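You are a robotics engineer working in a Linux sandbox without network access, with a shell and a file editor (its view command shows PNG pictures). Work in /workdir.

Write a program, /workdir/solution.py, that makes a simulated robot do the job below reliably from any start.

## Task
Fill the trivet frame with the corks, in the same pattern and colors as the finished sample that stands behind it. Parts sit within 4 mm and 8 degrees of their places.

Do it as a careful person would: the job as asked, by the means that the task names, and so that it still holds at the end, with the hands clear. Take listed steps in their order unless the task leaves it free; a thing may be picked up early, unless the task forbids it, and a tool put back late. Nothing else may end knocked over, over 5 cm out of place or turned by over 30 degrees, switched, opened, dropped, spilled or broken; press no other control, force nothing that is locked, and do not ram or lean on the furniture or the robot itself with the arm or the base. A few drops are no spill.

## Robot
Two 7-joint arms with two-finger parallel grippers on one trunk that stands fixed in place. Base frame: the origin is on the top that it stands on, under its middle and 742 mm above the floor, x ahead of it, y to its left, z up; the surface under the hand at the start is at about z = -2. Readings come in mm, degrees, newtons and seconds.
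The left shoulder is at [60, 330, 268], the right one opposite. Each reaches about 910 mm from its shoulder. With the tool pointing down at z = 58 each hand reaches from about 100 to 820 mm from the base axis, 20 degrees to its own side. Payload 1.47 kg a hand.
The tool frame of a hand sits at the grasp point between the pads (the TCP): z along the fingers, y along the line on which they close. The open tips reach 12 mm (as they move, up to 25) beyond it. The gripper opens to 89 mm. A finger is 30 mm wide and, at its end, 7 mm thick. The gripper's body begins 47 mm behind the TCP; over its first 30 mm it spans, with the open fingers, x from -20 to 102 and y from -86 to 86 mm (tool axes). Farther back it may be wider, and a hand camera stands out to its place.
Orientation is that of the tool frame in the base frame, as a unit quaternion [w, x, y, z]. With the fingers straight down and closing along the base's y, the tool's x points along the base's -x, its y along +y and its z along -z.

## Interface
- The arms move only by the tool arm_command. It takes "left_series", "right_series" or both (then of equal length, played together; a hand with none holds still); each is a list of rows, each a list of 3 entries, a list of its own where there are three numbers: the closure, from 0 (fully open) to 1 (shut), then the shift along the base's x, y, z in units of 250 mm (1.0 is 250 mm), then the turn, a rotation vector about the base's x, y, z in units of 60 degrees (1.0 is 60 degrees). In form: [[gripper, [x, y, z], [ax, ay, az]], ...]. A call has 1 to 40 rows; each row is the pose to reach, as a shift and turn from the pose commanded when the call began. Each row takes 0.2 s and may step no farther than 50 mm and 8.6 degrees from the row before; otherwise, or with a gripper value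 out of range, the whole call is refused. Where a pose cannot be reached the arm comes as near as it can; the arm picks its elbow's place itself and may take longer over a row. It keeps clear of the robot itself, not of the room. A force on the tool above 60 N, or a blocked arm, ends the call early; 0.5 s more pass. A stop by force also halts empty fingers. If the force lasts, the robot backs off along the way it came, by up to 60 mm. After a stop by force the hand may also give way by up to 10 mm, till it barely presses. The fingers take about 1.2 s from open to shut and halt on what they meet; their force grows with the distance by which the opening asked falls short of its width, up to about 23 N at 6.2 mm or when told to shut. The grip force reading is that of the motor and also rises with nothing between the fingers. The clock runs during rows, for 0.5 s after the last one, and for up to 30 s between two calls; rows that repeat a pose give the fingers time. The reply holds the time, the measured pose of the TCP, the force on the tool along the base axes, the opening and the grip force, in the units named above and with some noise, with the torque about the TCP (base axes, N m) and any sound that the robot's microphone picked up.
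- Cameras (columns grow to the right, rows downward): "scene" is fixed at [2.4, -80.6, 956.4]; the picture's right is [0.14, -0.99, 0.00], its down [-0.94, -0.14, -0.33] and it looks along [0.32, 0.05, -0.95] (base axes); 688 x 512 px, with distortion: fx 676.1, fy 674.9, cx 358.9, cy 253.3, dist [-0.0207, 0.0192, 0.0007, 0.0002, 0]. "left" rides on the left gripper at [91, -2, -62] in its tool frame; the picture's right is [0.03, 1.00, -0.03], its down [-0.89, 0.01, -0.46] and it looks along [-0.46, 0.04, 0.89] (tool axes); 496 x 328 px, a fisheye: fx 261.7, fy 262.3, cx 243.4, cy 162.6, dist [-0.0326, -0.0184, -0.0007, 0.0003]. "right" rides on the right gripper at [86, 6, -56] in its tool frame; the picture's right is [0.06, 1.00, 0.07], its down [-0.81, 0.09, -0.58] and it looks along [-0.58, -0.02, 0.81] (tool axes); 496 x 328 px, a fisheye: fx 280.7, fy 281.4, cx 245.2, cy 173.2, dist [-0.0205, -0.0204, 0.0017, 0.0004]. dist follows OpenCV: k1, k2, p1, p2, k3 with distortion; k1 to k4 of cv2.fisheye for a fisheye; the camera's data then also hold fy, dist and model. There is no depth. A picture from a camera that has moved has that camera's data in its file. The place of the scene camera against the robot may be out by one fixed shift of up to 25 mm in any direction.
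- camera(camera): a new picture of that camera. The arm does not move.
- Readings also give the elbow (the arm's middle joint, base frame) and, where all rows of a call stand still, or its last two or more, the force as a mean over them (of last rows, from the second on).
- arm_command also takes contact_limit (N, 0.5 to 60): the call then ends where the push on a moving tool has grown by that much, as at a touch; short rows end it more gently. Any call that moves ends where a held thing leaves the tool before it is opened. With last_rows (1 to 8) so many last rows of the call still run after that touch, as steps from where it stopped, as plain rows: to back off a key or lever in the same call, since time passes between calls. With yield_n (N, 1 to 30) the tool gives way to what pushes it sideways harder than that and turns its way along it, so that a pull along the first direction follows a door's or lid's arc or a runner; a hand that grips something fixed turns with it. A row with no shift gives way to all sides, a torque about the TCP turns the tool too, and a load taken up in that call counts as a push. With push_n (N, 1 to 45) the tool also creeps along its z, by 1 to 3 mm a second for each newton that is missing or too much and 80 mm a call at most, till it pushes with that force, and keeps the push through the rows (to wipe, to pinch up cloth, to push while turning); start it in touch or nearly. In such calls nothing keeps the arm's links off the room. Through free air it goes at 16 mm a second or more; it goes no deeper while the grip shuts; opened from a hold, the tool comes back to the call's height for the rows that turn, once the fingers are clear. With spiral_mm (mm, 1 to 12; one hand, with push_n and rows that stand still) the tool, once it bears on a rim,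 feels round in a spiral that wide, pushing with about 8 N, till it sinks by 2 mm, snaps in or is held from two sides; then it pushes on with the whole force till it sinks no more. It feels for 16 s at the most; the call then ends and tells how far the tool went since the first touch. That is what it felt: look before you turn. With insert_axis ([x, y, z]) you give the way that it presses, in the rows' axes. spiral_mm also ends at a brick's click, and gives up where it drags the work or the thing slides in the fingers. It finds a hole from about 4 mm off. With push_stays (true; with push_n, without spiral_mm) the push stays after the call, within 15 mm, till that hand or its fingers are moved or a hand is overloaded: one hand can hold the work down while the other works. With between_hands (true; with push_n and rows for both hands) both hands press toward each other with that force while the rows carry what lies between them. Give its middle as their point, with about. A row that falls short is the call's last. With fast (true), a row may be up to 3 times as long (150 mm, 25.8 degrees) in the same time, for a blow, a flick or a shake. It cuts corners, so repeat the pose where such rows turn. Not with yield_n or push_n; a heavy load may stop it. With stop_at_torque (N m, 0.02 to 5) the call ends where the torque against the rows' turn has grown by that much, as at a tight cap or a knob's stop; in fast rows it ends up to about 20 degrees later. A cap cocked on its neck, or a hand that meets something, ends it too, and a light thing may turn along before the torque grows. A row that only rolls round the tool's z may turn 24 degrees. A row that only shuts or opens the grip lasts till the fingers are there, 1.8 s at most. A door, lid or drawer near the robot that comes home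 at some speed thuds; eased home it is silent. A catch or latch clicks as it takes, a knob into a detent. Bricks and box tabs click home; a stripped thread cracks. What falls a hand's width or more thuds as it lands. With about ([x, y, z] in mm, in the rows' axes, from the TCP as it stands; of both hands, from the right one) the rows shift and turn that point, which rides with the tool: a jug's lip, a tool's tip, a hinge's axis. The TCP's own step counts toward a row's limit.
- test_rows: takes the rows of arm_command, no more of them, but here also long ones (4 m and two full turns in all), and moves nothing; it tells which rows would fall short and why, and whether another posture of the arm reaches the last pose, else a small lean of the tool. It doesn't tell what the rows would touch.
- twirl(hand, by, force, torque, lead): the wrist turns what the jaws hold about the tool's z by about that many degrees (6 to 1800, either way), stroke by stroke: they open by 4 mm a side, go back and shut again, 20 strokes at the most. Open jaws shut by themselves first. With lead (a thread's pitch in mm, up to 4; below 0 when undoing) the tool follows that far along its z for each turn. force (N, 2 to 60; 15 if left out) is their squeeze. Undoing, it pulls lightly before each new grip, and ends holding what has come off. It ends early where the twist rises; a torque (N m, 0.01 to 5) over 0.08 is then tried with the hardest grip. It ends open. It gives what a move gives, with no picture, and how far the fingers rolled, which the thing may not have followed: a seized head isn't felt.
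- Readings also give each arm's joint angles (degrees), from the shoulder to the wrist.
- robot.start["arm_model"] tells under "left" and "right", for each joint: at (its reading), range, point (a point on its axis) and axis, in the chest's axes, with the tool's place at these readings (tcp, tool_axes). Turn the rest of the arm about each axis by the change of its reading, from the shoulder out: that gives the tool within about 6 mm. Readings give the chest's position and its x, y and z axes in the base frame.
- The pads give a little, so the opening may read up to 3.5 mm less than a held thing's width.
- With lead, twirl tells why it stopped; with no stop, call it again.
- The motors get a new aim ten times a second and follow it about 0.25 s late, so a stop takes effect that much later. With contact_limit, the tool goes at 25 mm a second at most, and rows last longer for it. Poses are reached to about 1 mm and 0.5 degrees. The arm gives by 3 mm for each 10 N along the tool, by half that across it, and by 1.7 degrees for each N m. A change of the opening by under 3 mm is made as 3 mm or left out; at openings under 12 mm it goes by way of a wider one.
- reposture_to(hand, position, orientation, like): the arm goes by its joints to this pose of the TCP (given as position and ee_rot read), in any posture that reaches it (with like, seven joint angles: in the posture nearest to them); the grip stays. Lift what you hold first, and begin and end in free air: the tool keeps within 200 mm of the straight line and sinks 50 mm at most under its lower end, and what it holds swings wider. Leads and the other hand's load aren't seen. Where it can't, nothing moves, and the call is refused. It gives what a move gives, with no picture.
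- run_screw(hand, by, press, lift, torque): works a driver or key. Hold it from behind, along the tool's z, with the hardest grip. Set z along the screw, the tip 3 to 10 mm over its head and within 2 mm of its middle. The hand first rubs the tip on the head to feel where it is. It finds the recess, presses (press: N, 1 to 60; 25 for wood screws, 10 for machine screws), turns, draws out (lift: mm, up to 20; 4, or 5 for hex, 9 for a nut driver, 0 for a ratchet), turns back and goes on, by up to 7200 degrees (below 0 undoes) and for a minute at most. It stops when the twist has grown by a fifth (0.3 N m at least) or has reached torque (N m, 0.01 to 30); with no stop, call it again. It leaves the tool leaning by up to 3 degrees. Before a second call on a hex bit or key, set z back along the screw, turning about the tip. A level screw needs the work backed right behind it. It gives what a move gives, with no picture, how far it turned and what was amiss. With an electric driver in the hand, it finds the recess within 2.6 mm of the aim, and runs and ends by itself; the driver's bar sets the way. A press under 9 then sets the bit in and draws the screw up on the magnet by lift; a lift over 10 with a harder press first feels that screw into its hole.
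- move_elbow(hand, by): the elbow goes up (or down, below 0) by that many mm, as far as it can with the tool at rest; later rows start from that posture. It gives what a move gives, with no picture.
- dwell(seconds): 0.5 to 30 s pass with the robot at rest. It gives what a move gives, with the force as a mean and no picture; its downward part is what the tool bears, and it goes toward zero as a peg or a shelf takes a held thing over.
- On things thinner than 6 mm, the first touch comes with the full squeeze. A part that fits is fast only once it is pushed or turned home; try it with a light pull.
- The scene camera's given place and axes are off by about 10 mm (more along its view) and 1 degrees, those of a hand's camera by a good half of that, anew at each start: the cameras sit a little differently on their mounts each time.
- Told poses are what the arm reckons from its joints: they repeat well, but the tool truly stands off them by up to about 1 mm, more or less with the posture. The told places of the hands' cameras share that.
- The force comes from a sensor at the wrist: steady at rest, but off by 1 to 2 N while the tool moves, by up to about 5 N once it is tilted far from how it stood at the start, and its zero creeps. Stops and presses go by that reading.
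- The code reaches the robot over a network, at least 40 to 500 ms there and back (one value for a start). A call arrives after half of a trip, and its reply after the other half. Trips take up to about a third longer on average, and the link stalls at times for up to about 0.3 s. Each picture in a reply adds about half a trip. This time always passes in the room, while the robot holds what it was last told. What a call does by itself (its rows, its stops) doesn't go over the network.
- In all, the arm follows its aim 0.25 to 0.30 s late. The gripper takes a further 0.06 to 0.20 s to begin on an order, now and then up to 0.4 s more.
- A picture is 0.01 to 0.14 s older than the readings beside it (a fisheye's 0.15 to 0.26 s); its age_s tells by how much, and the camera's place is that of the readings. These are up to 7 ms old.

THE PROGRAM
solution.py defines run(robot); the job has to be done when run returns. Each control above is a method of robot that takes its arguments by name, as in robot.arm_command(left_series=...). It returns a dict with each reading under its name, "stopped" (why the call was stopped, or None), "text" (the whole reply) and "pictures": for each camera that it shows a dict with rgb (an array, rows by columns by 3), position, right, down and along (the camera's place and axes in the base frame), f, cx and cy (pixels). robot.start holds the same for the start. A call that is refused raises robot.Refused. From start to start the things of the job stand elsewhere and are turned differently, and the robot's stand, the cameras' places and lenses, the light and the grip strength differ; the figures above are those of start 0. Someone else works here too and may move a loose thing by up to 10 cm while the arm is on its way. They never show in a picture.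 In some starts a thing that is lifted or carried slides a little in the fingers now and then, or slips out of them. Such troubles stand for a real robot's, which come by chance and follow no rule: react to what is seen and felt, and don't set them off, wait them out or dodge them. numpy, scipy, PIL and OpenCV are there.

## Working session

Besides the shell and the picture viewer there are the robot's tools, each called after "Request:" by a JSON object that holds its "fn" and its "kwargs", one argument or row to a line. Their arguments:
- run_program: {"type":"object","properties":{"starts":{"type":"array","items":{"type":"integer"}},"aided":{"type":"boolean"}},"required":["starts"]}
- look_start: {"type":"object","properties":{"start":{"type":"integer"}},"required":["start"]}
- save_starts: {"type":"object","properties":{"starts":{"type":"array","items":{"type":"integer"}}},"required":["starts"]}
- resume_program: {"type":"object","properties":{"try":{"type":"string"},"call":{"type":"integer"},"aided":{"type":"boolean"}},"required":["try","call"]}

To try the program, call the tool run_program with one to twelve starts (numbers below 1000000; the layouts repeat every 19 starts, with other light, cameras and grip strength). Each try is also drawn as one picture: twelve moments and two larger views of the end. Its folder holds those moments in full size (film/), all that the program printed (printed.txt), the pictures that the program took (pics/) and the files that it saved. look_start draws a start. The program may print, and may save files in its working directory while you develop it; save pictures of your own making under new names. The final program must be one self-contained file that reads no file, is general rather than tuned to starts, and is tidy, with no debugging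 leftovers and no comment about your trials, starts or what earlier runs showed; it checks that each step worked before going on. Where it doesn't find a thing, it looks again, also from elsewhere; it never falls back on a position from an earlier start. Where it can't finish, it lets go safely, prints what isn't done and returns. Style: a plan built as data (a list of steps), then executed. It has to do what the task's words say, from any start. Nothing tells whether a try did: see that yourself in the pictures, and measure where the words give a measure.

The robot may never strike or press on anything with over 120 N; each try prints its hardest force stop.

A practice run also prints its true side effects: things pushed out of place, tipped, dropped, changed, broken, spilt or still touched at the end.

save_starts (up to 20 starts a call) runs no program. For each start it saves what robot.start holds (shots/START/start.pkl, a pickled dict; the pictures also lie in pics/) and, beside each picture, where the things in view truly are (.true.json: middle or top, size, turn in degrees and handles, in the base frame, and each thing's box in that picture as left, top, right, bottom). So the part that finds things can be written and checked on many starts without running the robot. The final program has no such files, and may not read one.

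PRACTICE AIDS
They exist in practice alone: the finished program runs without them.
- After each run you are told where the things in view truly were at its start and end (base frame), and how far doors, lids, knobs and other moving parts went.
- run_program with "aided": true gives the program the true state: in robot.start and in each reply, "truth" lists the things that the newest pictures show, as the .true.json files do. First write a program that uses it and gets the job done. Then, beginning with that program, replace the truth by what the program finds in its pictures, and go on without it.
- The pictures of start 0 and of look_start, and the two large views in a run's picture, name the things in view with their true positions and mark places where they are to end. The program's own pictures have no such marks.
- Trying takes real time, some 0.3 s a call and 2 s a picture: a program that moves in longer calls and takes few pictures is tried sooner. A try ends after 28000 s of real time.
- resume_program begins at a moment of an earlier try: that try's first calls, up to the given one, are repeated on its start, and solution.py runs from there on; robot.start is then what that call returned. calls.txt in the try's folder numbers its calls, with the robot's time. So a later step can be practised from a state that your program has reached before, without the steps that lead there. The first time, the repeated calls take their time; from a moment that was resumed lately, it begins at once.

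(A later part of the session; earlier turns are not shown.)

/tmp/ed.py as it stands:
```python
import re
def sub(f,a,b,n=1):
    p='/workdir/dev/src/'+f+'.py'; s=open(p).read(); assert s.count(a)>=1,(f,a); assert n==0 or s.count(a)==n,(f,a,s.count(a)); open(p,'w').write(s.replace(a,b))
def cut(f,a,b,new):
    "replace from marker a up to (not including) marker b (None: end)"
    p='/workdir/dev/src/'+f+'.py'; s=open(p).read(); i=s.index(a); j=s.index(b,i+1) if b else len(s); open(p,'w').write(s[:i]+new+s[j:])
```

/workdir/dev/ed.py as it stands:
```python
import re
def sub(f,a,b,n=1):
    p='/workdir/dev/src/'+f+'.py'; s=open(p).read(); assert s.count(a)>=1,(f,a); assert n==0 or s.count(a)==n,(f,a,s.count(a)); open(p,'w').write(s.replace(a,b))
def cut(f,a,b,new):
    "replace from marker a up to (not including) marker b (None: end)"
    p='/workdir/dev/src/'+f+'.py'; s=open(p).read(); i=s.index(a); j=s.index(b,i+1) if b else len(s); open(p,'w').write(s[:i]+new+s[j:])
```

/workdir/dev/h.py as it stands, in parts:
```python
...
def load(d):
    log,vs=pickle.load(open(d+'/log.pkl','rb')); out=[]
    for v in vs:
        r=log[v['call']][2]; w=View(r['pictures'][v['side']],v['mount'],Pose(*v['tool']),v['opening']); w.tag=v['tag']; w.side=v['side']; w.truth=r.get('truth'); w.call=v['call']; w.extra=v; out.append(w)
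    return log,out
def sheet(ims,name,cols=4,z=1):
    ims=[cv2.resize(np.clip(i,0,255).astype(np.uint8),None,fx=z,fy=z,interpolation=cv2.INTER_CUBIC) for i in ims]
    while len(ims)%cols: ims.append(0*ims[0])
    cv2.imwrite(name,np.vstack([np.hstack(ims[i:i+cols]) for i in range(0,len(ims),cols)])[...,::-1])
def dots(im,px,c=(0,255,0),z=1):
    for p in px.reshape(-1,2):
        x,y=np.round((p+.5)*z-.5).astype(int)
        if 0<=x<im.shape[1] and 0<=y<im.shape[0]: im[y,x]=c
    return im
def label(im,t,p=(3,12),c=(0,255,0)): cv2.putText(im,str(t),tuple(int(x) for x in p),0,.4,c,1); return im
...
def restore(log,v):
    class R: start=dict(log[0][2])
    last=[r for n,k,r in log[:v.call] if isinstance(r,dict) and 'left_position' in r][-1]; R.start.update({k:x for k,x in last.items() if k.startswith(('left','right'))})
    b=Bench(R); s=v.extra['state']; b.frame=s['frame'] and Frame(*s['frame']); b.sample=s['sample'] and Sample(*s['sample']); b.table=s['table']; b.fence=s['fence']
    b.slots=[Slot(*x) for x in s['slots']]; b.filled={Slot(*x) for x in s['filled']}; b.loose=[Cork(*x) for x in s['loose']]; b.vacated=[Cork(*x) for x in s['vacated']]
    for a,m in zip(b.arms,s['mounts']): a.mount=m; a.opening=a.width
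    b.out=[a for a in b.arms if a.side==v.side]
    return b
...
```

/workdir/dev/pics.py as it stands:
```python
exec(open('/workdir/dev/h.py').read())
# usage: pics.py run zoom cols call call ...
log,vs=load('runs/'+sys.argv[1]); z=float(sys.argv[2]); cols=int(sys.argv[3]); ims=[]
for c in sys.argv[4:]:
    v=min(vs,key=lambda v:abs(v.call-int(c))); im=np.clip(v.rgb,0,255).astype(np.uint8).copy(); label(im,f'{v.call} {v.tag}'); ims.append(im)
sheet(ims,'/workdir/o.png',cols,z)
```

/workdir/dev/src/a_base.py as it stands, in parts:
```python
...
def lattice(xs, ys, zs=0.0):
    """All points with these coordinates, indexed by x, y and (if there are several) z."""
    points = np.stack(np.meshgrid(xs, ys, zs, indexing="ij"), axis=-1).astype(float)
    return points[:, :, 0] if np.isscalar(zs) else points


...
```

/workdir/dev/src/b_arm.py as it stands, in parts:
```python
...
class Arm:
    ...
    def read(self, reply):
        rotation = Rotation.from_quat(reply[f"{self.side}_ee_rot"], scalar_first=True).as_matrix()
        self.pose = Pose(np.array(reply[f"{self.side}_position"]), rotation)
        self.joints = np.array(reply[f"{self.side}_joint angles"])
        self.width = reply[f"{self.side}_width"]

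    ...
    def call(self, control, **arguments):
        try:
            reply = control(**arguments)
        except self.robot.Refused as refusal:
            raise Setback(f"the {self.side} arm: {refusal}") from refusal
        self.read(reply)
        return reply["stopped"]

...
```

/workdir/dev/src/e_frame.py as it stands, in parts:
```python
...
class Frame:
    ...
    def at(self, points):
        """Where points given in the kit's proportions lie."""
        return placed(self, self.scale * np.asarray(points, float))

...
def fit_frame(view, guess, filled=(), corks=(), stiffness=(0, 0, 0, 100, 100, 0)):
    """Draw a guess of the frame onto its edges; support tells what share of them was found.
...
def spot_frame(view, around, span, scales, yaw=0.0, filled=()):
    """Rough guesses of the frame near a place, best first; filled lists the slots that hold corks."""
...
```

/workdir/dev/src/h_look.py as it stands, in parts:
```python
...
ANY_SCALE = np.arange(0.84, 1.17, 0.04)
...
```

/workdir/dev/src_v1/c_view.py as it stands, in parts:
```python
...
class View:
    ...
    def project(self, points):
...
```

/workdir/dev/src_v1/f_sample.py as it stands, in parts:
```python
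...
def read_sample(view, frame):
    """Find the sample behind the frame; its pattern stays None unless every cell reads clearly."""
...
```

```bash
cd /workdir; cat > dev/rep.sh <<'E'
#!/bin/sh
# brief report of runs: only the unusual lines
for d in /workdir/runs/$1*; do echo "== $(basename $d)"; grep -v '^$' $d/printed.txt | grep -v '\] fold\|\] find the\|\] calibrate\|\] read the\|\] fill \|  pick\|  seat\|  down\|  check\|\] free the\|\] inspect the\|\] put a' | sed 's/array//g; s/; the commanded pose is now the measured one//' | cut -c1-${2:-170} | uniq | head -${3:-30}; done
E
chmod +x dev/rep.sh; dev/rep.sh 011 220; grep -h 'down\|check' runs/011_start*/printed.txt | cut -c1-70 | sed 's/  */ /g' | paste - - - | head -40
```

```text
== 011_start0
[133]   the cork does not lie as expected
[139]     inspect 4 weakest [7.9 6.8 6.2] strays [] 0.98
[221]   the cork does not lie as expected
[227]     inspect 9 weakest [7.6 6.2 5.9] strays [] 1.0
[387]     inspect 18 weakest [6.4 5.7 5.4] strays [] 1.0
[388] Done: the frame is filled like the sample.
[388] cpu 94
== 011_start10
[368]     inspect 18 weakest [6.4 6.4 6.4] strays [] 0.98
[369] Done: the frame is filled like the sample.
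[369] cpu 80
[81] down True height 0.7 off [-0.3 -0.3 0.4]	[85] check [-0.2 -0.4 -0.2] 1.1 10.5 0.97	[96] down True height 2.3 off [0. 0.2 0. ]
[100] check [ 0.4 -0.1 0. ] 3.7 8.6 0.96	[111] down False height 1.3 off [-0.2 0.1 1. ]	[115] check [ 0.3 -0.1 0.5] 2.4 10.8 0.98
[126] down False height 3.4 off [-0.6 -0.3 0.7]	[130] check [-1.3 0.2 0.3] 1.2 9.4 0.95	[150] down False height 0.3 off [ 0.5 -0.1 0. ]
[154] check [-0.9 -0.1 -0.2] 0.5 10.5 0.98	[165] down True height 0.5 off [-0.7 -0.4 -0.6]	[169] check [0.4 0.4 1. ] 4.7 10.2 0.87
[180] down False height 0.6 off [-0.2 -0.1 0.3]	[184] check [ 1.9 -0.2 0.2] 1.5 10.7 0.96	[195] down False height 7.6 off [ 0.6 -0.1 5.3]
[199] down True height 2.2 off [0.1 0.3 0.3]	[203] check [-1.2 -0.4 0.5] 2.9 8.5 0.87	[214] down True height 0.7 off [-0.8 -0.2 0.4]
[218] check [-0.7 -0.4 0.6] 1.3 10.4 0.93	[238] down True height 1.6 off [ 0.2 -0.1 0.2]	[242] check [-0.4 0.3 1. ] 5.0 8.1 0.92
[253] down True height 5.5 off [0.1 0.3 0.2]	[257] check [-0.5 0.3 -0. ] 1.7 8.9 0.95	[271] down True height 4.8 off [-0.3 0.1 0. ]
[275] check [ 0.5 1.1 -0.2] 0.7 6.6 1.0	[286] down True height 4.3 off [-0.3 0.1 -0.5]	[290] check [-0.3 0.9 0.3] 0.6 8.0 0.94
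[302] down True height 4.2 off [ 0.2 0.2 -0.1]	[306] check [ 0.3 -0.5 0.5] 0.8 9.6 0.98	[317] down True height 4.4 off [ 0.2 -0.4 0.1]
[321] check [0.4 0. 0.8] 1.0 9.6 0.97	[332] down True height 6.0 off [-0.7 -0.2 0.2]	[336] check [-0.3 0.1 1. ] 0.7 7.8 0.96
[347] down True height 4.9 off [0.2 0.1 0.1]	[351] check [-0.8 1.4 0.6] 0.6 9.5 0.94	[379] down True height 4.6 off [-0.2 -0.7 -0.7]
[383] check [-0.6 2.2 0.1] 2.3 7.0 1.0	[85] down True height 0.3 off [-0.4 -0. -0. ]	[89] check [ 0.5 -0.3 0.2] 1.1 10.6 0.97
[100] down True height 0.4 off [-0.5 0. -0.3]	[104] check [ 0.6 -0.3 0.1] 0.4 9.8 0.83	[115] down True height 0.3 off [-0.5 0.1 0. ]
[119] check [ 0.1 -0.2 0.3] 0.1 10.5 0.95	[130] down False height 4.9 off [ 0.6 -0.4 2.6]	[134] check [ 0.4 -0.2 0.9] 0.7 10.3 0.84
[145] down False height 1.9 off [-0.3 -0.2 1.6]	[149] check [-0.3 -0.3 0.4] 0.7 10.4 0.93	[165] down True height 0.5 off [0.1 0.2 0.2]
[169] check [0.3 0.1 1.1] 2.3 9.6 0.95	[180] down False height 8.1 off [-0.4 -0.1 7.8]	[184] down True height -0.1 off [-0.1 0.4 -0.4]
[188] check [-0.1 -0.1 -0.3] 1.5 9.9 0.91	[201] down True height 0.1 off [-0.5 0.2 -0.1]	[205] check [-0.4 0.1 0.4] 1.3 9.6 0.9
[220] down True height 0.5 off [-0.2 0.7 0.2]	[224] check [ 0.3 -0.4 0.3] 0.5 11.3 0.97	[235] down False height 11.2 off [-2. 0.3 9.2]
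[239] down True height 2.3 off [-0.3 -0.3 0.4]	[243] check [0.7 0.6 0.6] 0.3 10.8 0.99	[255] down True height 4.3 off [ 0.2 -0.1 0. ]
[259] check [-0.4 0.3 0.7] 0.9 8.7 0.95	[270] down True height 3.9 off [ 0.1 -0.2 0.1]	[274] check [0. 1.4 0.8] 3.2 7.5 0.98
[285] down True height 4.6 off [-0.2 0.1 0.3]	[289] check [-0.3 0.6 1. ] 2.4 8.6 0.94	[300] down True height 3.9 off [-0. 0. -0.4]
[304] check [0.9 0.7 0.8] 2.8 7.1 0.98	[315] down True height 4.2 off [ 0.4 0.1 -0.1]	[319] check [ 0.4 -0. 0.1] 2.8 9.6 0.92
[330] down True height 3.3 off [ 0.3 0.3 -0.6]	[334] check [0.7 1. 0.7] 2.0 7.1 0.97	[345] down True height 3.7 off [-0.1 0. -0.6]
[349] check [0.6 2.3 0.5] 0.8 8.8 0.95	[360] down True height 4.3 off [ 0.2 -0.1 -0. ]	[364] check [ 0.2 -0.6 0.6] 1.6 7.8 0.92
```

View /workdir/runs/011_start0/film.png

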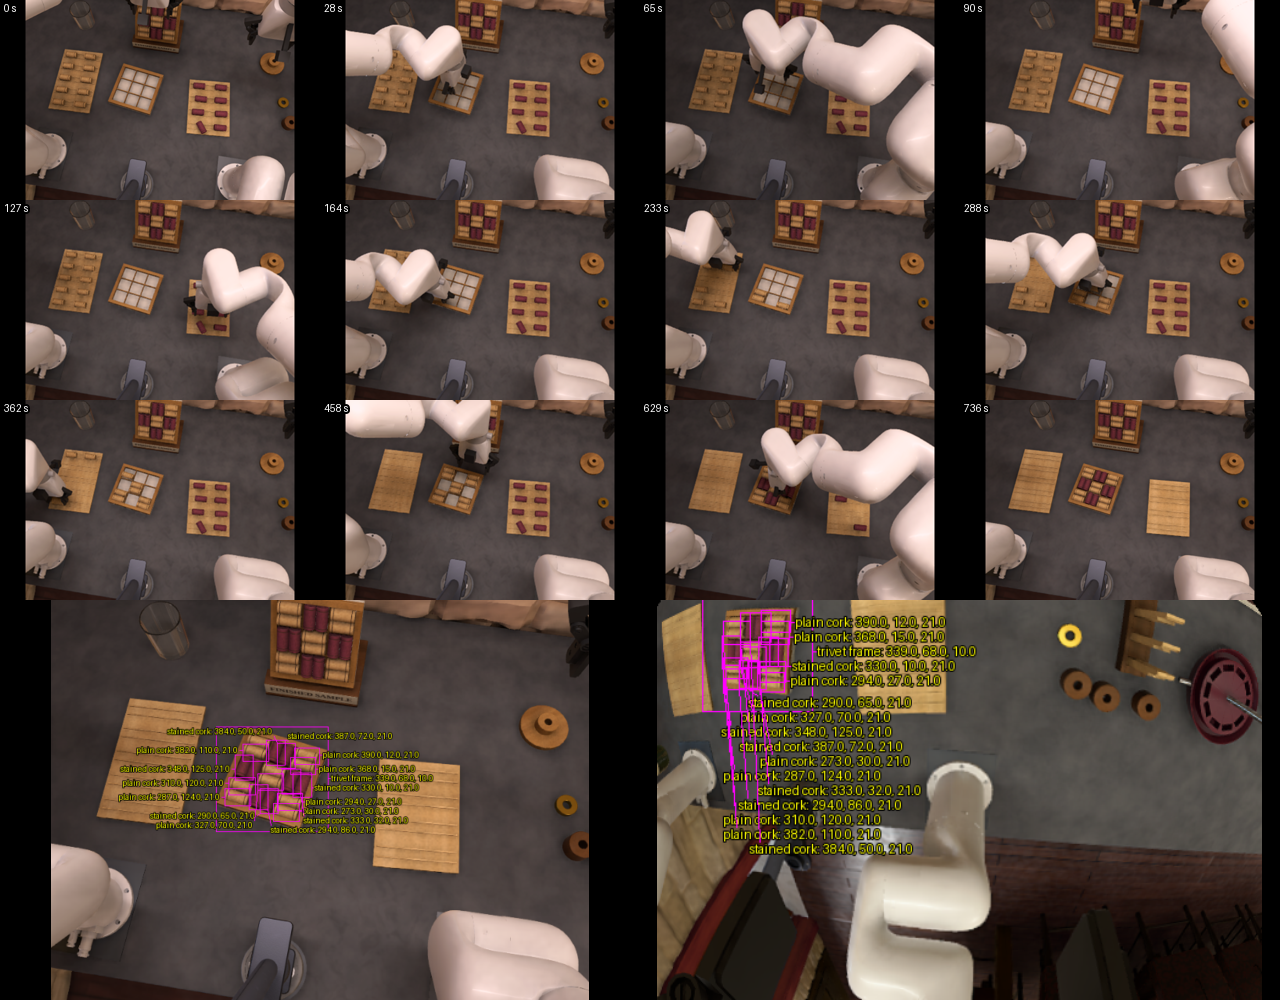

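Request:
{"fn": "run_program", "kwargs": {
  "starts": [59,60,61,68,73,74]
}}

```text
start 59: the program ran to its end; ended at 766 s after 392 calls; force stops 0; side effects: none; picture: runs/012_start59/film.png
truly, at the start (base frame, mm): trivet frame middle [331.0, 94.0, 2.0], turned -50.0 degrees; plain cork middle [392.0, 289.0, 10.0], turned 81.0 degrees; plain cork middle [405.0, 374.0, 10.0], turned 81.0 degrees; stained cork middle [439.0, -187.0, 9.0], turned 98.0 degrees; stained cork middle [429.0, -119.0, 9.0], turned 95.0 degrees; plain cork middle [338.0, 306.0, 10.0], turned 78.0 degrees; plain cork middle [350.0, 383.0, 10.0], turned 81.0 degrees; stained cork middle [383.0, -195.0, 9.0], turned 98.0 degrees; stained cork middle [373.0, -123.0, 9.0], turned 98.0 degrees; plain cork middle [283.0, 315.0, 10.0], turned 81.0 degrees; plain cork middle [295.0, 391.0, 10.0], turned 81.0 degrees; stained cork middle [328.0, -203.0, 9.0], turned 98.0 degrees; stained cork middle [318.0, -131.0, 9.0], turned 98.0 degrees; plain cork middle [228.0, 323.0, 10.0], turned 81.0 degrees; plain cork middle [240.0, 400.0, 10.0], turned 81.0 degrees; stained cork middle [273.0, -211.0, 9.0], turned -86.0 degrees
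truly, at the end (base frame, mm): trivet frame middle [331.0, 94.0, 2.0], turned -50.0 degrees; plain cork middle [346.0, 170.0, 13.0], turned 130.0 degrees; plain cork middle [323.0, 88.0, 13.0], turned 130.0 degrees; stained cork middle [361.0, 134.0, 13.0], turned -140.0 degrees; stained cork middle [307.0, 123.0, 13.0], turned -141.0 degrees; plain cork middle [328.0, 155.0, 13.0], turned 131.0 degrees; plain cork middle [272.0, 108.0, 13.0], turned 130.0 degrees; stained cork middle [374.0, 116.0, 13.0], turned 40.0 degrees; stained cork middle [294.0, 140.0, 13.0], turned 40.0 degrees; plain cork middle [339.0, 102.0, 13.0], turned -50.0 degrees; plain cork middle [254.0, 94.0, 13.0], turned 130.0 degrees; stained cork middle [353.0, 66.0, 13.0], turned 40.0 degrees; stained cork middle [301.0, 56.0, 13.0], turned 40.0 degrees; plain cork middle [316.0, 19.0, 13.0], turned 130.0 degrees; plain cork middle [332.0, 34.0, 13.0], turned 130.0 degrees; stained cork middle [368.0, 50.0, 13.0], turned -141.0 degrees

start 60: the program ran to its end; ended at 1026 s after 435 calls; force stops 0; side effects: none; picture: runs/012_start60/film.png
truly, at the start (base frame, mm): trivet frame middle [282.0, -29.0, 11.0], turned 119.0 degrees; plain cork middle [330.0, 213.0, 17.0], turned 106.0 degrees; plain cork middle [311.0, 280.0, 17.0], turned -73.0 degrees; stained cork middle [479.0, -239.0, 17.0], turned 121.0 degrees; stained cork middle [436.0, -168.0, 17.0], turned 118.0 degrees; plain cork middle [278.0, 198.0, 17.0], turned 106.0 degrees; plain cork middle [257.0, 273.0, 17.0], turned 106.0 degrees; stained cork middle [435.0, -271.0, 17.0], turned 121.0 degrees; stained cork middle [390.0, -196.0, 17.0], turned 121.0 degrees; plain cork middle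 [226.0, 184.0, 17.0], turned 106.0 degrees; plain cork middle [205.0, 259.0, 17.0], turned 106.0 degrees; stained cork middle [385.0, -295.0, 17.0], turned 121.0 degrees; stained cork middle [343.0, -224.0, 17.0], turned 121.0 degrees; plain cork middle [174.0, 170.0, 17.0], turned 106.0 degrees; plain cork middle [154.0, 244.0, 17.0], turned -76.0 degrees; stained cork middle [327.0, -306.0, 18.0], turned 128.0 degrees
truly, at the end (base frame, mm): trivet frame middle [282.0, -29.0, 11.0], turned 119.0 degrees; plain cork middle [272.0, -92.0, 22.0], turned -61.0 degrees; plain cork middle [204.0, -16.0, 22.0], turned 119.0 degrees; stained cork middle [479.0, -239.0, 17.0], turned 121.0 degrees; stained cork middle [436.0, -168.0, 17.0], turned 118.0 degrees; plain cork middle [252.0, -103.0, 22.0], turned -62.0 degrees; plain cork middle [271.0, -35.0, 22.0], turned 119.0 degrees; stained cork middle [435.0, -271.0, 17.0], turned 121.0 degrees; stained cork middle [390.0, -196.0, 17.0], turned 121.0 degrees; plain cork middle [225.0, -4.0, 22.0], turned -61.0 degrees; plain cork middle [290.0, 33.0, 22.0], turned 120.0 degrees; stained cork middle [385.0, -295.0, 17.0], turned 121.0 degrees; stained cork middle [343.0, -224.0, 17.0], turned 121.0 degrees; plain cork middle [290.0, -24.0, 22.0], turned -61.0 degrees; plain cork middle [310.0, 45.0, 22.0], turned -61.0 degrees; stained cork middle [327.0, -306.0, 18.0], turned 128.0 degrees

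start 61: the program ran to its end; ended at 747 s after 363 calls; force stops 0; side effects: none; picture: runs/012_start61/film.png
truly, at the start (base frame, mm): trivet frame middle [282.0, 225.0, 4.0], turned -74.0 degrees; plain cork middle [337.0, 462.0, 10.0], turned 100.0 degrees; plain cork middle [323.0, 539.0, 10.0], turned 99.0 degrees; stained cork middle [441.0, -18.0, 13.0], turned 155.0 degrees; stained cork middle [430.0, 59.0, 10.0], turned 91.0 degrees; plain cork middle [286.0, 453.0, 10.0], turned 100.0 degrees; plain cork middle [272.0, 530.0, 10.0], turned 100.0 degrees; stained cork middle [377.0, -18.0, 10.0], turned 91.0 degrees; stained cork middle [375.0, 58.0, 10.0], turned 91.0 degrees; plain cork middle [234.0, 462.0, 12.0], turned -90.0 degrees; plain cork middle [221.0, 521.0, 10.0], turned 100.0 degrees; stained cork middle [323.0, -19.0, 10.0], turned 91.0 degrees; stained cork middle [321.0, 57.0, 10.0], turned 91.0 degrees; plain cork middle [184.0, 435.0, 10.0], turned 100.0 degrees; plain cork middle [171.0, 512.0, 10.0], turned 100.0 degrees; stained cork middle [259.0, -9.0, 13.0], turned 159.0 degrees
truly, at the end (base frame, mm): trivet frame middle [282.0, 225.0, 4.0], turned -74.0 degrees; plain cork middle [270.0, 221.0, 15.0], turned 108.0 degrees; plain cork middle [293.0, 229.0, 15.0], turned 106.0 degrees; stained cork middle [333.0, 227.0, 15.0], turned -163.0 degrees; stained cork middle [292.0, 186.0, 15.0], turned 16.0 degrees; plain cork middle [231.0, 263.0, 15.0], turned 106.0 degrees; plain cork middle [210.0, 256.0, 15.0], turned 106.0 degrees; stained cork middle [327.0, 249.0, 15.0], turned 16.0 degrees; stained cork middle [237.0, 200.0, 15.0], turned 16.0 degrees; plain cork middle [305.0,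 284.0, 15.0], turned -72.0 degrees; plain cork middle [259.0, 166.0, 15.0], turned 106.0 degrees; stained cork middle [230.0, 222.0, 15.0], turned -164.0 degrees; stained cork middle [265.0, 284.0, 15.0], turned 16.0 degrees; plain cork middle [327.0, 290.0, 15.0], turned 108.0 degrees; plain cork middle [236.0, 160.0, 15.0], turned 106.0 degrees; stained cork middle [300.0, 165.0, 15.0], turned -164.0 degrees

start 68: the program ran to its end; ended at 767 s after 355 calls; force stops 0; side effects: none; picture: runs/012_start68/film.png
truly, at the start (base frame, mm): trivet frame middle [327.0, -58.0, 7.0], turned -80.0 degrees; plain cork middle [522.0, 187.0, 15.0], turned 84.0 degrees; plain cork middle [529.0, 257.0, 15.0], turned 84.0 degrees; stained cork middle [446.0, -320.0, 15.0], turned 76.0 degrees; stained cork middle [465.0, -245.0, 15.0], turned 75.0 degrees; plain cork middle [476.0, 196.0, 18.0], turned 111.0 degrees; plain cork middle [480.0, 262.0, 15.0], turned 84.0 degrees; stained cork middle [430.0, -297.0, 15.0], turned -104.0 degrees; stained cork middle [415.0, -232.0, 15.0], turned 75.0 degrees; plain cork middle [424.0, 196.0, 15.0], turned 84.0 degrees; plain cork middle [431.0, 267.0, 15.0], turned 84.0 degrees; stained cork middle [350.0, -279.0, 18.0], turned 167.0 degrees; stained cork middle [365.0, -224.0, 15.0], turned 76.0 degrees; plain cork middle [375.0, 201.0, 15.0], turned 84.0 degrees; plain cork middle [382.0, 272.0, 15.0], turned 84.0 degrees; stained cork middle [297.0, -282.0, 15.0], turned 75.0 degrees
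truly, at the end (base frame, mm): trivet frame middle [327.0, -58.0, 7.0], turned -80.0 degrees; plain cork middle [338.0, -56.0, 18.0], turned 99.0 degrees; plain cork middle [375.0, -1.0, 18.0], turned 100.0 degrees; stained cork middle [371.0, -39.0, 18.0], turned 10.0 degrees; stained cork middle [317.0, 0.0, 18.0], turned 10.0 degrees; plain cork middle [284.0, -17.0, 18.0], turned 100.0 degrees; plain cork middle [354.0, -5.0, 18.0], turned 100.0 degrees; stained cork middle [376.0, -60.0, 18.0], turned -171.0 degrees; stained cork middle [321.0, -21.0, 18.0], turned 10.0 degrees; plain cork middle [261.0, -20.0, 18.0], turned 99.0 degrees; plain cork middle [392.0, -95.0, 18.0], turned 98.0 degrees; stained cork middle [337.0, -116.0, 18.0], turned -170.0 degrees; stained cork middle [333.0, -93.0, 18.0], turned 9.0 degrees; plain cork middle [298.0, -111.0, 18.0], turned 100.0 degrees; plain cork middle [371.0, -98.0, 18.0], turned 98.0 degrees; stained cork middle [282.0, -76.0, 18.0], turned -171.0 degrees

start 73: the program ran to its end; ended at 251 s after 101 calls; force stops 0; side effects: none; picture: runs/012_start73/film.png
truly, at the start (base frame, mm): trivet frame middle [237.0, 147.0, 5.0], turned -140.0 degrees; plain cork middle [403.0, 408.0, 12.0], turned 102.0 degrees; plain cork middle [559.0, 365.0, 4.0], turned 161.0 degrees; stained cork middle [441.0, -161.0, 15.0], turned -8.0 degrees; stained cork middle [467.0, -103.0, 12.0], turned 74.0 degrees; plain cork middle [355.0, 398.0, 12.0], turned 102.0 degrees; plain cork middle [339.0, 472.0, 12.0], turned 102.0 degrees; stained cork middle [392.0, -165.0, 12.0], turned 74.0 degrees; stained cork middle [414.0, -84.0, 12.0], turned 78.0 degrees; plain cork middle [308.0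, 388.0, 12.0], turned 102.0 degrees; plain cork middle [292.0, 461.0, 12.0], turned 102.0 degrees; stained cork middle [338.0, -150.0, 12.0], turned 74.0 degrees; stained cork middle [359.0, -73.0, 12.0], turned 74.0 degrees; plain cork middle [282.0, 393.0, 12.0], turned -79.0 degrees; plain cork middle [245.0, 451.0, 12.0], turned 102.0 degrees; stained cork middle [284.0, -135.0, 12.0], turned 74.0 degrees
truly, at the end (base frame, mm): trivet frame middle [237.0, 147.0, 5.0], turned -140.0 degrees; plain cork middle [403.0, 408.0, 12.0], turned 102.0 degrees; plain cork middle [559.0, 365.0, 4.0], turned 161.0 degrees; stained cork middle [441.0, -161.0, 15.0], turned -8.0 degrees; stained cork middle [467.0, -103.0, 12.0], turned 74.0 degrees; plain cork middle [355.0, 398.0, 12.0], turned 102.0 degrees; plain cork middle [339.0, 472.0, 12.0], turned 102.0 degrees; stained cork middle [392.0, -165.0, 12.0], turned 74.0 degrees; stained cork middle [414.0, -84.0, 12.0], turned 78.0 degrees; plain cork middle [308.0, 388.0, 12.0], turned 102.0 degrees; plain cork middle [292.0, 461.0, 12.0], turned 102.0 degrees; stained cork middle [338.0, -150.0, 12.0], turned 74.0 degrees; stained cork middle [359.0, -73.0, 12.0], turned 74.0 degrees; plain cork middle [282.0, 393.0, 12.0], turned -79.0 degrees; plain cork middle [245.0, 451.0, 12.0], turned 102.0 degrees; stained cork middle [284.0, -135.0, 12.0], turned 74.0 degrees

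start 74: the program ran to its end; ended at 204 s after 101 calls; force stops 0; side effects: none; picture: runs/012_start74/film.png
truly, at the start (base frame, mm): trivet frame middle [279.0, 251.0, 8.0], turned -75.0 degrees; plain cork middle [339.0, 479.0, 18.0], turned 37.0 degrees; plain cork middle [336.0, 537.0, 15.0], turned 94.0 degrees; stained cork middle [415.0, -29.0, 14.0], turned 96.0 degrees; stained cork middle [407.0, 48.0, 14.0], turned 96.0 degrees; plain cork middle [289.0, 466.0, 15.0], turned 93.0 degrees; plain cork middle [284.0, 533.0, 15.0], turned 94.0 degrees; stained cork middle [363.0, -34.0, 14.0], turned 96.0 degrees; stained cork middle [356.0, 42.0, 14.0], turned 96.0 degrees; plain cork middle [237.0, 456.0, 15.0], turned 94.0 degrees; plain cork middle [231.0, 529.0, 15.0], turned 94.0 degrees; stained cork middle [312.0, -40.0, 14.0], turned -86.0 degrees; stained cork middle [304.0, 37.0, 14.0], turned 96.0 degrees; plain cork middle [184.0, 452.0, 15.0], turned 94.0 degrees; plain cork middle [179.0, 526.0, 15.0], turned 94.0 degrees; stained cork middle [261.0, -45.0, 14.0], turned 96.0 degrees
truly, at the end (base frame, mm): trivet frame middle [279.0, 251.0, 8.0], turned -75.0 degrees; plain cork middle [339.0, 479.0, 18.0], turned 37.0 degrees; plain cork middle [336.0, 537.0, 15.0], turned 94.0 degrees; stained cork middle [415.0, -29.0, 14.0], turned 96.0 degrees; stained cork middle [407.0, 48.0, 14.0], turned 96.0 degrees; plain cork middle [289.0, 466.0, 15.0], turned 93.0 degrees; plain cork middle [284.0, 533.0, 15.0], turned 94.0 degrees; stained cork middle [363.0, -34.0, 14.0], turned 96.0 degrees; stained cork middle [356.0, 42.0, 14.0], turned 96.0 degrees; plain cork middle [237.0, 456.0, 15.0], turned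 94.0 degrees; plain cork middle [231.0, 529.0, 15.0], turned 94.0 degrees; stained cork middle [312.0, -40.0, 14.0], turned -86.0 degrees; stained cork middle [304.0, 37.0, 14.0], turned 96.0 degrees; plain cork middle [184.0, 452.0, 15.0], turned 94.0 degrees; plain cork middle [179.0, 526.0, 15.0], turned 94.0 degrees; stained cork middle [261.0, -45.0, 14.0], turned 96.0 degrees
```

```bash
cd /workdir; dev/rep.sh 012 200 22
```

```text
== 012_start59
[208]   the cork is not seen to lie in its slot
[213]     inspect 8 weakest [7.7 7.6 7.4] strays [(([ 42.1, -47.3,  11.5]), ([0., 1., 0.]), 9.7)] 0.91
[217]     roll left True [-0.2  0.   0.2] [-6.8 -7.2 -1.6]
[218]       end [ 9.3 -1.  -0.2]
[224]     inspect 8 weakest [8.  7.6 7.1] strays [(([ 40.7, -47.4,  11.7]), ([-0.,  1.,  0.]), 10.4)] 0.99
[228]     roll left True [0.  0.5 0.3] [-4.9 -5.3 -2.1]
[229]       end [-7.3  0.8  0.2]
[235]     inspect 8 weakest [7.7 7.6 7.2] strays [(([-59.3,  46.9,  13. ]), ([-0.,  1., -0.]), 7.6)] 0.97
[239]     roll left True [-0.  -0.3  1.7] [-0.1  2.4 -4.7]
[240]       end [-1.5  1.2  1.6]
[246]     inspect 9 weakest [8.2 7.6 7.5] strays [] 0.99
[391]     inspect 18 weakest [6.  5.5 5.5] strays [] 0.67
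[392] Done: the frame is filled like the sample.
[392] cpu 105
== 012_start60
[171]   the right arm fell short of its aim
[172]   the right arm fell short of its aim
[173]   the right arm fell short of its aim
[174]   the right arm fell short of its aim
[174] set the cork down
[178]   the right arm fell short of its aim
[182]     inspect 4 weakest [7.2 7.  6.2] strays [(([-8.7, -0.4, 11.7]), ([-0.,  1.,  0.]), 8.0)] 0.97
[186]     roll right True [0.4 0.1 0.1] [-4.6 -1.6 -1.2]
[187]       end [-4.3 -0.4  0. ]
[193]     inspect 5 weakest [7.2 6.7 5.7] strays [] 0.98
[216]   the right arm fell short of its aim
[217]   the right arm fell short of its aim
[218]   the right arm fell short of its aim
[219]   the right arm fell short of its aim
[219] set the cork down
[223]   the right arm fell short of its aim
[224] the right arm fell short of its aim
[225] the right arm fell short of its aim
[226] the right arm fell short of its aim
[227] the right arm fell short of its aim
[235]     inspect 6 weakest [7.5 6.7 6.2] strays [] 0.9
[277]   #REFUSED reposture_to it found no way there; nothing moved
== 012_start61
[156]   # elbow left [-107.0, 326.9, 514.9]
[158]   # elbow left [-105.9, 327.0, 515.0]
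[250]   # elbow left [-105.0, 322.9, 516.2]
[252]   # elbow left [-104.0, 322.2, 516.0]
[362]     inspect 18 weakest [6.3 6.1 5.7] strays [] 1.0
[363] Done: the frame is filled like the sample.
[363] cpu 80
== 012_start68
[354]     inspect 18 weakest [7.  6.7 6.6] strays [] 0.98
[355] Done: the frame is filled like the sample.
[355] cpu 74
== 012_start73
[72]   the sample's pattern could not be read
[100]   the sample's pattern could not be read
[101] Not done: no cork has been laid in the frame.
[101] cpu 20
== 012_start74
[15] the left camera's sightings of the frame disagree; looking again
[27] the left camera's sightings of the frame disagree; looking again
[39] the left camera's sightings of the frame disagree; looking again
[51] the left camera's sightings of the frame disagree; looking again
[51]   the left camera could not be calibrated
[63] the left camera's sightings of the frame disagree; looking again
[75] the left camera's sightings of the frame disagree; looking again
[87] the left camera's sightings of the frame disagree; looking again
[99] the left camera's sightings of the frame disagree; looking again
[99]   the left camera could not be calibrated
[101] Not done: no cork has been laid in the frame.
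[101] cpu 27
```

```bash
cd /workdir; export OMP_NUM_THREADS=1 OPENBLAS_NUM_THREADS=1; dev/rep.sh 012_start60 140 80 | tail -n +23 | grep -v 'inspect' | head -30; cat > dev/call.py <<'E'
exec(open('/workdir/dev/h.py').read())
# usage: call.py run side call...
log,vs=load('runs/'+sys.argv[1]); h=sys.argv[2]
for c in sys.argv[3:]:
    n,k,r=log[int(c)]
    if isinstance(r,str): print(c,n,{a:np.array(b) for a,b in k.items()},r); continue
    rows=k.get(h+'_series')
    print(c,n,(len(rows),np.array(rows[-1][1])*250,np.array(rows[-1][2])*60) if rows else np.array(k.get('position',[])),k.get('contact_limit',''),'->',r.get(h+'_position'),r.get(h+'_joint angles'),r.get(h+'_contact_force'),r.get(h+'_width'),r.get('stopped'),[l for l in r['text'].split('\n') if 'asked' in l or 'short' in l or 'reach' in l])
E
python dev/call.py 012_start60 right 165 167 168 169 170 171 172 175 177 178 215 216 276 277
```

```text
[277]   #REFUSED reposture_to it found no way there; nothing moved
[277]   the right arm: it found no way there; nothing moved
[303]   the left arm fell short of its aim
[312]   the cork does not lie as expected
[323]   the left arm fell short of its aim
[335]   the fingers did not close on the cork as expected
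[345]   the left arm fell short of its aim
[356]   the left arm fell short of its aim
[368]   the fingers did not close on the cork as expected
[378]   the left arm fell short of its aim
[388]   the left arm fell short of its aim
[398]   the left arm fell short of its aim
[408]   the left arm fell short of its aim
[418]   the left arm fell short of its aim
[428]   the left arm fell short of its aim
[435] Not done: stained slot A of cell (-1, 0), stained slot B of cell (-1, 0), stained slot A of cell (0, -1), stained slot B of cell (0, -
[435] cpu 256
165 reposture_to [320.2 329.9 520. ]  -> [320.2, -329.9, 520.4] [-1.0, -28.2, 0.6, 92.9, 0.2, 115.3, -0.3] [0.1, 0.0, 0.2] 58.0 None []
167 camera []  -> None None None None None []
168 arm_command (2, array([ -0.13,   3.7 , -29.82]), array([-3.99, -1.23,  0.94])) 3.0 -> [122.4, 158.0, 68.0] [83.3, 19.9, 0.0, 118.8, -2.3, 45.3, 67.2] [0.2, -0.1, 0.5] 58.0 None []
169 arm_command (11, array([  0.48,  -1.53, -21.94]), array([-0., -0.,  0.])) 2.5 -> [122.5, 156.5, 45.5] [83.2, 22.3, 0.1, 119.7, -2.6, 42.0, 67.4] [0.1, 0.2, 0.5] 58.0 None []
170 arm_command (1, array([0., 0., 0.]), array([0., 0., 0.]))  -> [122.6, 156.6, 45.8] [83.2, 22.3, 0.1, 119.6, -2.6, 42.0, 67.4] [0.1, 0.2, 0.5] 46.1 None []
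171 arm_command (4, array([ 0.,  0., 32.]), array([0., 0., 0.]))  -> [122.7, 156.4, 72.7] [82.9, 19.1, 0.3, 119.1, -2.5, 45.7, 67.3] [0.2, 0.4, 0.4] 46.1 None ['right hand out of reach, approached as far as the arm can: row 4 (row 4: the arm would meet the other arm; short by 6.0 mm and 0.0 degrees)']
172 arm_command (5, array([ 0.,  0., 35.]), array([0., 0., 0.]))  -> [122.6, 156.3, 72.2] [83.0, 19.1, 0.3, 119.2, -2.5, 45.7, 67.3] [0.3, 0.6, 0.3] 46.1 None ['right hand out of reach, approached as far as the arm can: row 1 (row 1: the arm would meet the other arm; short by 7.0 mm and 0.0 degrees)']
175 arm_command (13, array([  0.  ,   0.  , -37.64]), array([0., 0., 0.])) 2.5 -> [122.7, 156.2, 45.9] [82.8, 22.2, 0.5, 119.8, -2.8, 42.0, 67.5] [0.5, 0.0, 1.1] 46.1 stopped in row 11 (right hand): the force on the tool changed by as much as was asked; the commanded pose now lies on the row's line, as far along as the tool got ["stopped in row 11 (right hand): the force on the tool changed by as much as was asked; the commanded pose now lies on the row's line, as far along as the tool got"]
177 arm_command (5, array([-0.43,  1.43, 19.94]), array([0., 0., 0.]))  -> [122.5, 157.8, 65.8] [82.6, 20.1, 0.7, 119.0, -2.7, 44.9, 67.5] [0.0, 0.1, 0.3] 49.9 None []
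178 arm_command (2, array([ 0.,  0., 30.]), array([0., 0., 0.]))  -> [122.6, 157.7, 68.1] [82.6, 19.8, 0.7, 118.9, -2.7, 45.2, 67.5] [0.1, 0.4, 0.1] 88.7 None ['right hand out of reach, approached as far as the arm can: row 1 (row 1: the arm would meet the other arm; short by 12.0 mm and 0.0 degrees)']
215 arm_command (1, array([0., 0., 0.]), array([0., 0., 0.]))  -> [123.5, 156.0, 46.2] [133.1, 35.2, -53.2, 118.2, 35.4, 48.9, 40.8] [0.5, 0.1, 1.9] 45.5 None []
216 arm_command (4, array([ 0.,  0., 32.]), array([0., 0., 0.]))  -> [123.5, 155.8, 72.5] [135.2, 32.0, -55.9, 118.0, 31.9, 51.4, 42.9] [0.1, 0.2, 0.4] 45.5 None ['right hand out of reach, approached as far as the arm can: row 4 (row 4: the arm would meet the other arm; short by 6.0 mm and 0.0 degrees)']
276 reposture_to [320.2 329.9 520. ]  -> [320.5, -330.2, 520.1] [0.1, -28.3, -0.1, 93.1, 0.1, 115.2, -0.1] [0.1, 0.4, -0.4] 57.7 None []
277 reposture_to {'hand': array('right', dtype='<U5'), 'position': array([120.97, 155.41,  92.16]), 'orientation': array([0.03, 0.99, 0.15, 0.01]), 'like': array([ 83.72,  16.67,  -0.27, 118.92,  -2.06,  48.15,  67.98])} it found no way there; nothing moved
```

```bash
cd /workdir; export OMP_NUM_THREADS=1 OPENBLAS_NUM_THREADS=1; cat > /tmp/t.py <<'E'
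exec(open('/workdir/dev/h.py').read())
log,vs=load('runs/012_start73'); ims=[]
for v in [v for v in vs if v.tag=='read_pattern'][:6]:
    b=restore(log,v); s=read_sample(v,b.frame); im=np.clip(v.rgb,0,255).astype(np.uint8).copy()
    dots(im,v.project(s.at(lattice(np.arange(-74,75,12.3),np.arange(-74,75,12.3))))); label(im,v.side); ims.append(im); print(s.position,s.yaw)
log,vs=load('runs/012_start74')
print([(v.call,v.tag) for v in vs[:10]])
for v in vs[1:6]:
    b=restore(log,v); g=spot_frame(v,b.frame.position,110,ANY_SCALE); f=[fit_frame(v,x) for x in g]; print([(x.position,round(x.support,2)) for x in f])
ims+=[v.rgb for v in vs[1:4]]
sheet(ims,'o.png',3,1)
E
python /tmp/t.py
```

```text
[568.73 187.36 107.79] 2.0
[569.73 189.36 108.79] 7.0
[563.73 189.36 112.79] 6.0
[562.73 190.36 113.79] 4.0
[570.73 187.36 106.79] -3.0
[568.73 191.36 110.79] 3.0
[(4, 'find_frame'), (7, 'calibrate'), (9, 'calibrate'), (13, 'calibrate'), (15, 'calibrate'), (19, 'calibrate'), (21, 'calibrate'), (25, 'calibrate'), (27, 'calibrate'), (31, 'calibrate')]
[(array([282.74, 254.59,   5.82]), np.float64(0.91)), (array([295.41, 204.9 ,   6.08]), np.float64(0.37)), (array([270.03, 304.1 ,   5.94]), np.float64(0.46))]
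[(array([282.68, 254.68,   5.81]), np.float64(0.93)), (array([292.85, 204.21,  11.59]), np.float64(0.43)), (array([232.92, 239.86,  11.29]), np.float64(0.53))]
[(array([279.51, 245.29,   6.16]), np.float64(0.92)), (array([265.24, 304.64,  11.37]), np.float64(0.17)), (array([229.85, 232.78,   6.61]), np.float64(0.5))]
[(array([278.71, 245.03,   6.38]), np.float64(0.88)), (array([328.39, 258.03,   6.96]), np.float64(0.45)), (array([291.3 , 195.69,   6.65]), np.float64(0.54))]
[(array([282.75, 254.37,   5.91]), np.float64(0.89)), (array([295.41, 204.64,   6.23]), np.float64(0.38)), (array([270.04, 303.86,   6.04]), np.float64(0.46))]
```

View /workdir/o.png

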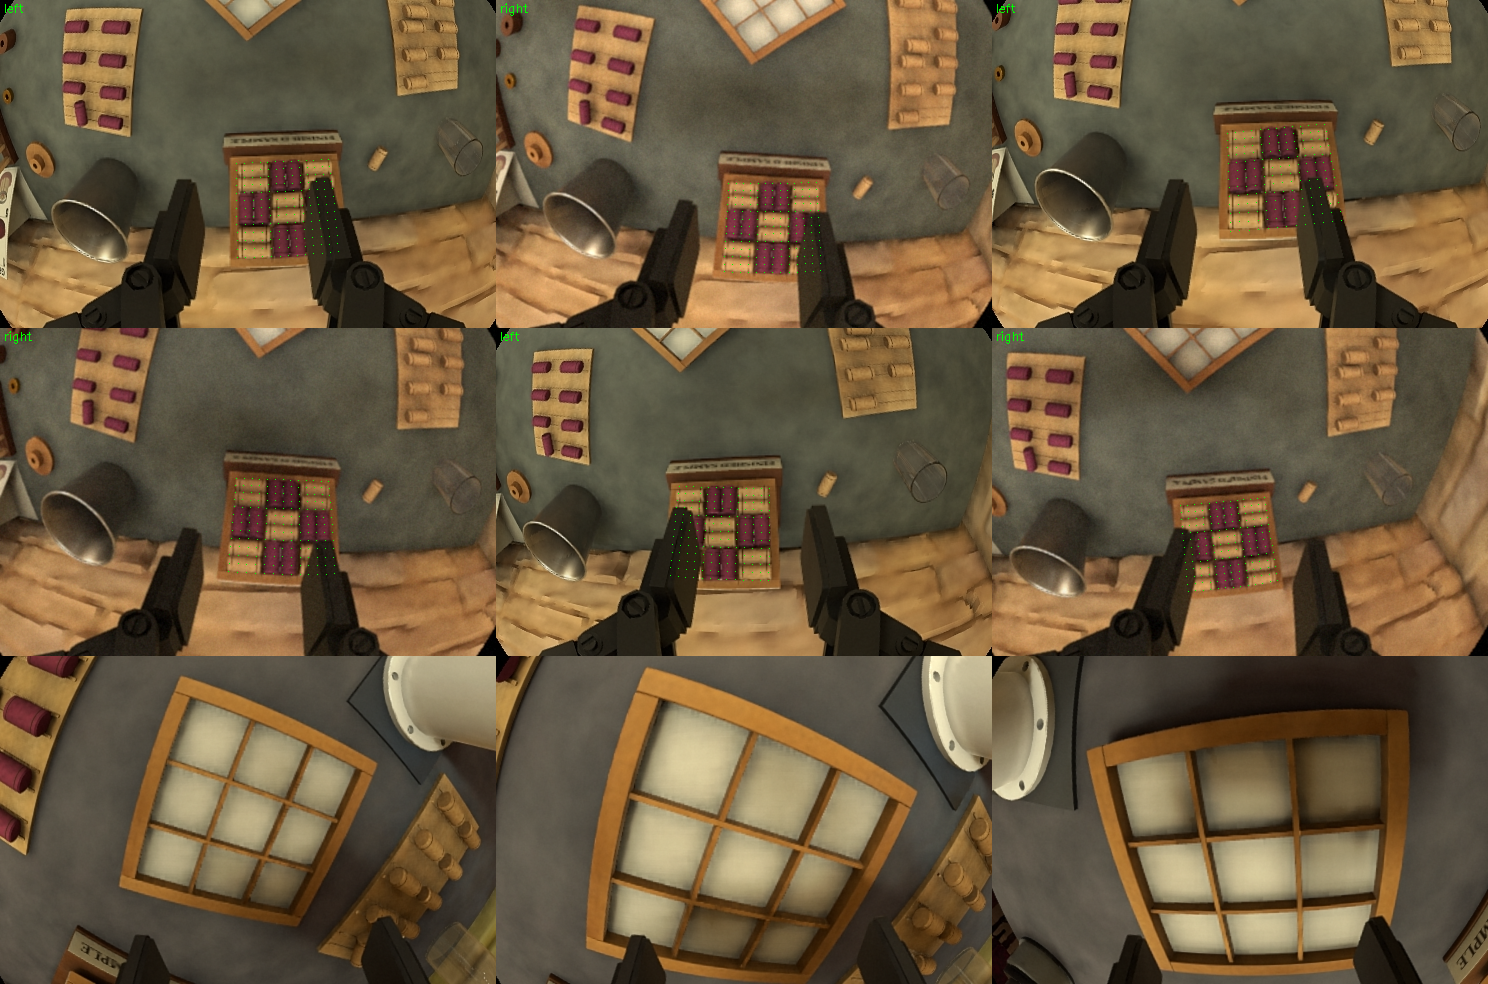

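```bash
cd /workdir; export OMP_NUM_THREADS=1 OPENBLAS_NUM_THREADS=1; sed -i "s/r.get('stopped'),\[l for l in/[l[-110:] for l in/; s/or 'reach' in l/or 'reach' in l or 'stopped' in l/" dev/call.py; python dev/call.py 012_start60 left 300 302 303 323 333 334 335 345 356 378 388 428; grep -h 'pick' runs/012_start60/printed.txt | cut -c1-120 | tail -n 19; python dev/pics.py 012_start60 1 3 167 301 331
```

```text
300 reposture_to [ 320.2 -330.1  520. ]  -> [320.0, 329.5, 520.3] [-0.5, -28.3, 0.4, 93.1, 0.1, 115.3, 0.0] [0.0, 0.7, -0.1] 57.7 []
302 camera []  -> None None None None []
303 arm_command (2, array([-18.36,  -4.75, -22.56]), array([ 0.  , -0.  , -0.64])) 3.0 -> [145.6, 241.3, 70.9] [27.9, -22.3, -16.6, 170.7, 13.5, 67.3, -159.5] [0.4, 0.4, -0.2] 57.7 ["hed as far as the arm can: row 1 (row 1: the arm would meet the robot's body; short by 5.0 mm and 0.0 degrees)"]
323 arm_command (2, array([-17.87,  -6.14, -20.36]), array([-0. , -0. , -1.2])) 3.0 -> [147.0, 243.0, 72.6] [23.0, -22.4, -11.6, 170.5, 14.8, 68.2, -161.1] [0.3, 0.4, 0.3] 57.7 ["hed as far as the arm can: row 1 (row 1: the arm would meet the robot's body; short by 8.0 mm and 0.0 degrees)"]
333 arm_command (11, array([  0.,   0., -22.]), array([0., 0., 0.])) 2.5 -> [300.4, -19.5, 71.7] [45.8, 6.9, 9.6, 137.7, -2.1, 35.7, 85.7] [0.0, 0.7, 0.0] 57.7 []
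334 arm_command (1, array([0., 0., 0.]), array([0., 0., 0.]))  -> [300.4, -19.5, 71.8] [45.8, 6.9, 9.6, 137.7, -2.1, 35.7, 85.8] [-0.1, 0.6, 0.1] 37.7 []
335 arm_command (1, array([0., 0., 0.]), array([0., 0., 0.]))  -> [300.4, -19.5, 71.7] [45.8, 6.9, 9.6, 137.7, -2.1, 35.7, 85.8] [-0.1, 0.7, 0.2] 57.7 []
345 arm_command (2, array([-17.78,  -7.21, -23.12]), array([4.34, 1.11, 0.47])) 3.0 -> [142.2, 239.1, 68.0] [29.2, -21.3, -14.9, 170.6, 13.9, 66.7, -157.6] [0.1, 0.3, 0.0] 57.7 ["ed as far as the arm can: row 2 (row 2: the arm would meet the robot's body; short by 14.0 mm and 2.0 degrees)"]
356 arm_command (2, array([-19.71,  -0.25, -23.78]), array([-4.32, -1.17,  1.19])) 3.0 -> [141.7, 238.8, 66.2] [24.3, -20.9, -9.6, 170.9, 16.1, 66.6, -159.0] [0.3, 0.4, -0.2] 57.7 ["ed as far as the arm can: row 2 (row 2: the arm would meet the robot's body; short by 13.0 mm and 2.0 degrees)"]
378 arm_command (2, array([-18.55,  -4.76, -22.37]), array([ 0.  , -0.  , -0.28])) 3.0 -> [147.0, 242.4, 72.6] [26.1, -22.9, -15.4, 170.7, 13.7, 67.7, -159.9] [0.2, 0.4, 0.2] 57.7 ["hed as far as the arm can: row 1 (row 1: the arm would meet the robot's body; short by 6.0 mm and 0.0 degrees)"]
388 arm_command (2, array([-19.87,  -6.07, -23.11]), array([-0.  ,  0.  , -1.43])) 3.0 -> [146.7, 242.5, 72.7] [27.2, -23.2, -16.3, 170.7, 13.1, 67.8, -159.5] [0.0, 0.3, 0.2] 57.7 ["hed as far as the arm can: row 1 (row 1: the arm would meet the robot's body; short by 7.0 mm and 0.0 degrees)"]
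428 arm_command (2, array([-18.68,  -4.82, -22.52]), array([0.  , 0.  , 0.14])) 3.0 -> [145.5, 241.5, 70.5] [28.1, -22.5, -16.5, 170.8, 13.3, 67.2, -159.7] [-0.3, 0.9, -0.3] 57.7 ["hed as far as the arm can: row 1 (row 1: the arm would meet the robot's body; short by 4.0 mm and 0.0 degrees)"]
[151]     pick left [257.7 272.8  18.1] 11.0 z [-0.2 -0.  -1. ] True [ 0.  -0.  27.6] 58
[167]     pick right [123.5 154.6  18.5] 8.6 z [ 0.  -0.1 -1. ] True [-0.  -0.  27.6] 58
[196]     pick right [174.3 169.4  17.6] 9.8 z [-0.2 -0.  -1. ] True [ 0.  -0.  27.6] 58
[212]     pick right [124.1 153.8  18.1] 8.6 z [ 0.  -0.1 -1. ] True [-0.   0.  27.6] 58
[239]     pick left [206.2 258.8  17.9] 11.0 z [-0.3 -0.1 -0.9] True [-0.   0.  27.6] 58
[254]     pick left [152.9 244.4  17.9] 10.3 z [-0.5 -0.1 -0.9] True [ 0.  -0.  27.6] 58
[286]     pick right [123.5 153.   18. ] 8.6 z [-0.2 -0.1 -1. ] True [-0.  -0.  27.6] 58
[302]     pick left [102.4 230.4  18. ] 9.8 z [-0.6 -0.2 -0.8] True [ 0.   0.  27.6] 58
[322]     pick left [102.1 230.3  18.7] 9.8 z [-0.6 -0.2 -0.8] True [ 0.  -0.  27.6] 58
[331]     pick left [300.4 -19.1  44.4] 5.1 z [ 0.  0. -1.] True [ 0.   0.  27.6] 58
[344]     pick left [102.3 230.4  18.7] 9.9 z [-0.6 -0.1 -0.8] True [ 0.  -0.  27.6] 58
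[355]     pick left [102.7 229.8  17.7] 9.6 z [-0.6 -0.2 -0.8] True [ 0.  -0.  27.6] 58
[364]     pick left [302.3 -23.6  48.6] 5.1 z [ 0.  0. -1.] False [ 0.  0. 22.] 34
[377]     pick left [102.6 230.4  18.3] 9.5 z [-0.6 -0.2 -0.8] True [ 0.  -0.  27.6] 58
[387]     pick left [101.1 230.3  18.2] 9.7 z [-0.6 -0.2 -0.8] True [ 0.  -0.  27.6] 58
[397]     pick left [101.4 229.9  17.8] 9.6 z [-0.6 -0.2 -0.8] True [ 0.  -0.  27.6] 58
[407]     pick left [102.6 230.4  18.4] 10.0 z [-0.6 -0.2 -0.8] True [ 0.  -0.  27.6] 58
[417]     pick left [102.9 230.4  18.1] 9.5 z [-0.6 -0.2 -0.8] True [ 0.  -0.  27.6] 58
[427]     pick left [102.9 230.4  18.5] 9.9 z [-0.6 -0.2 -0.8] True [ 0.   0.  27.6] 58
```

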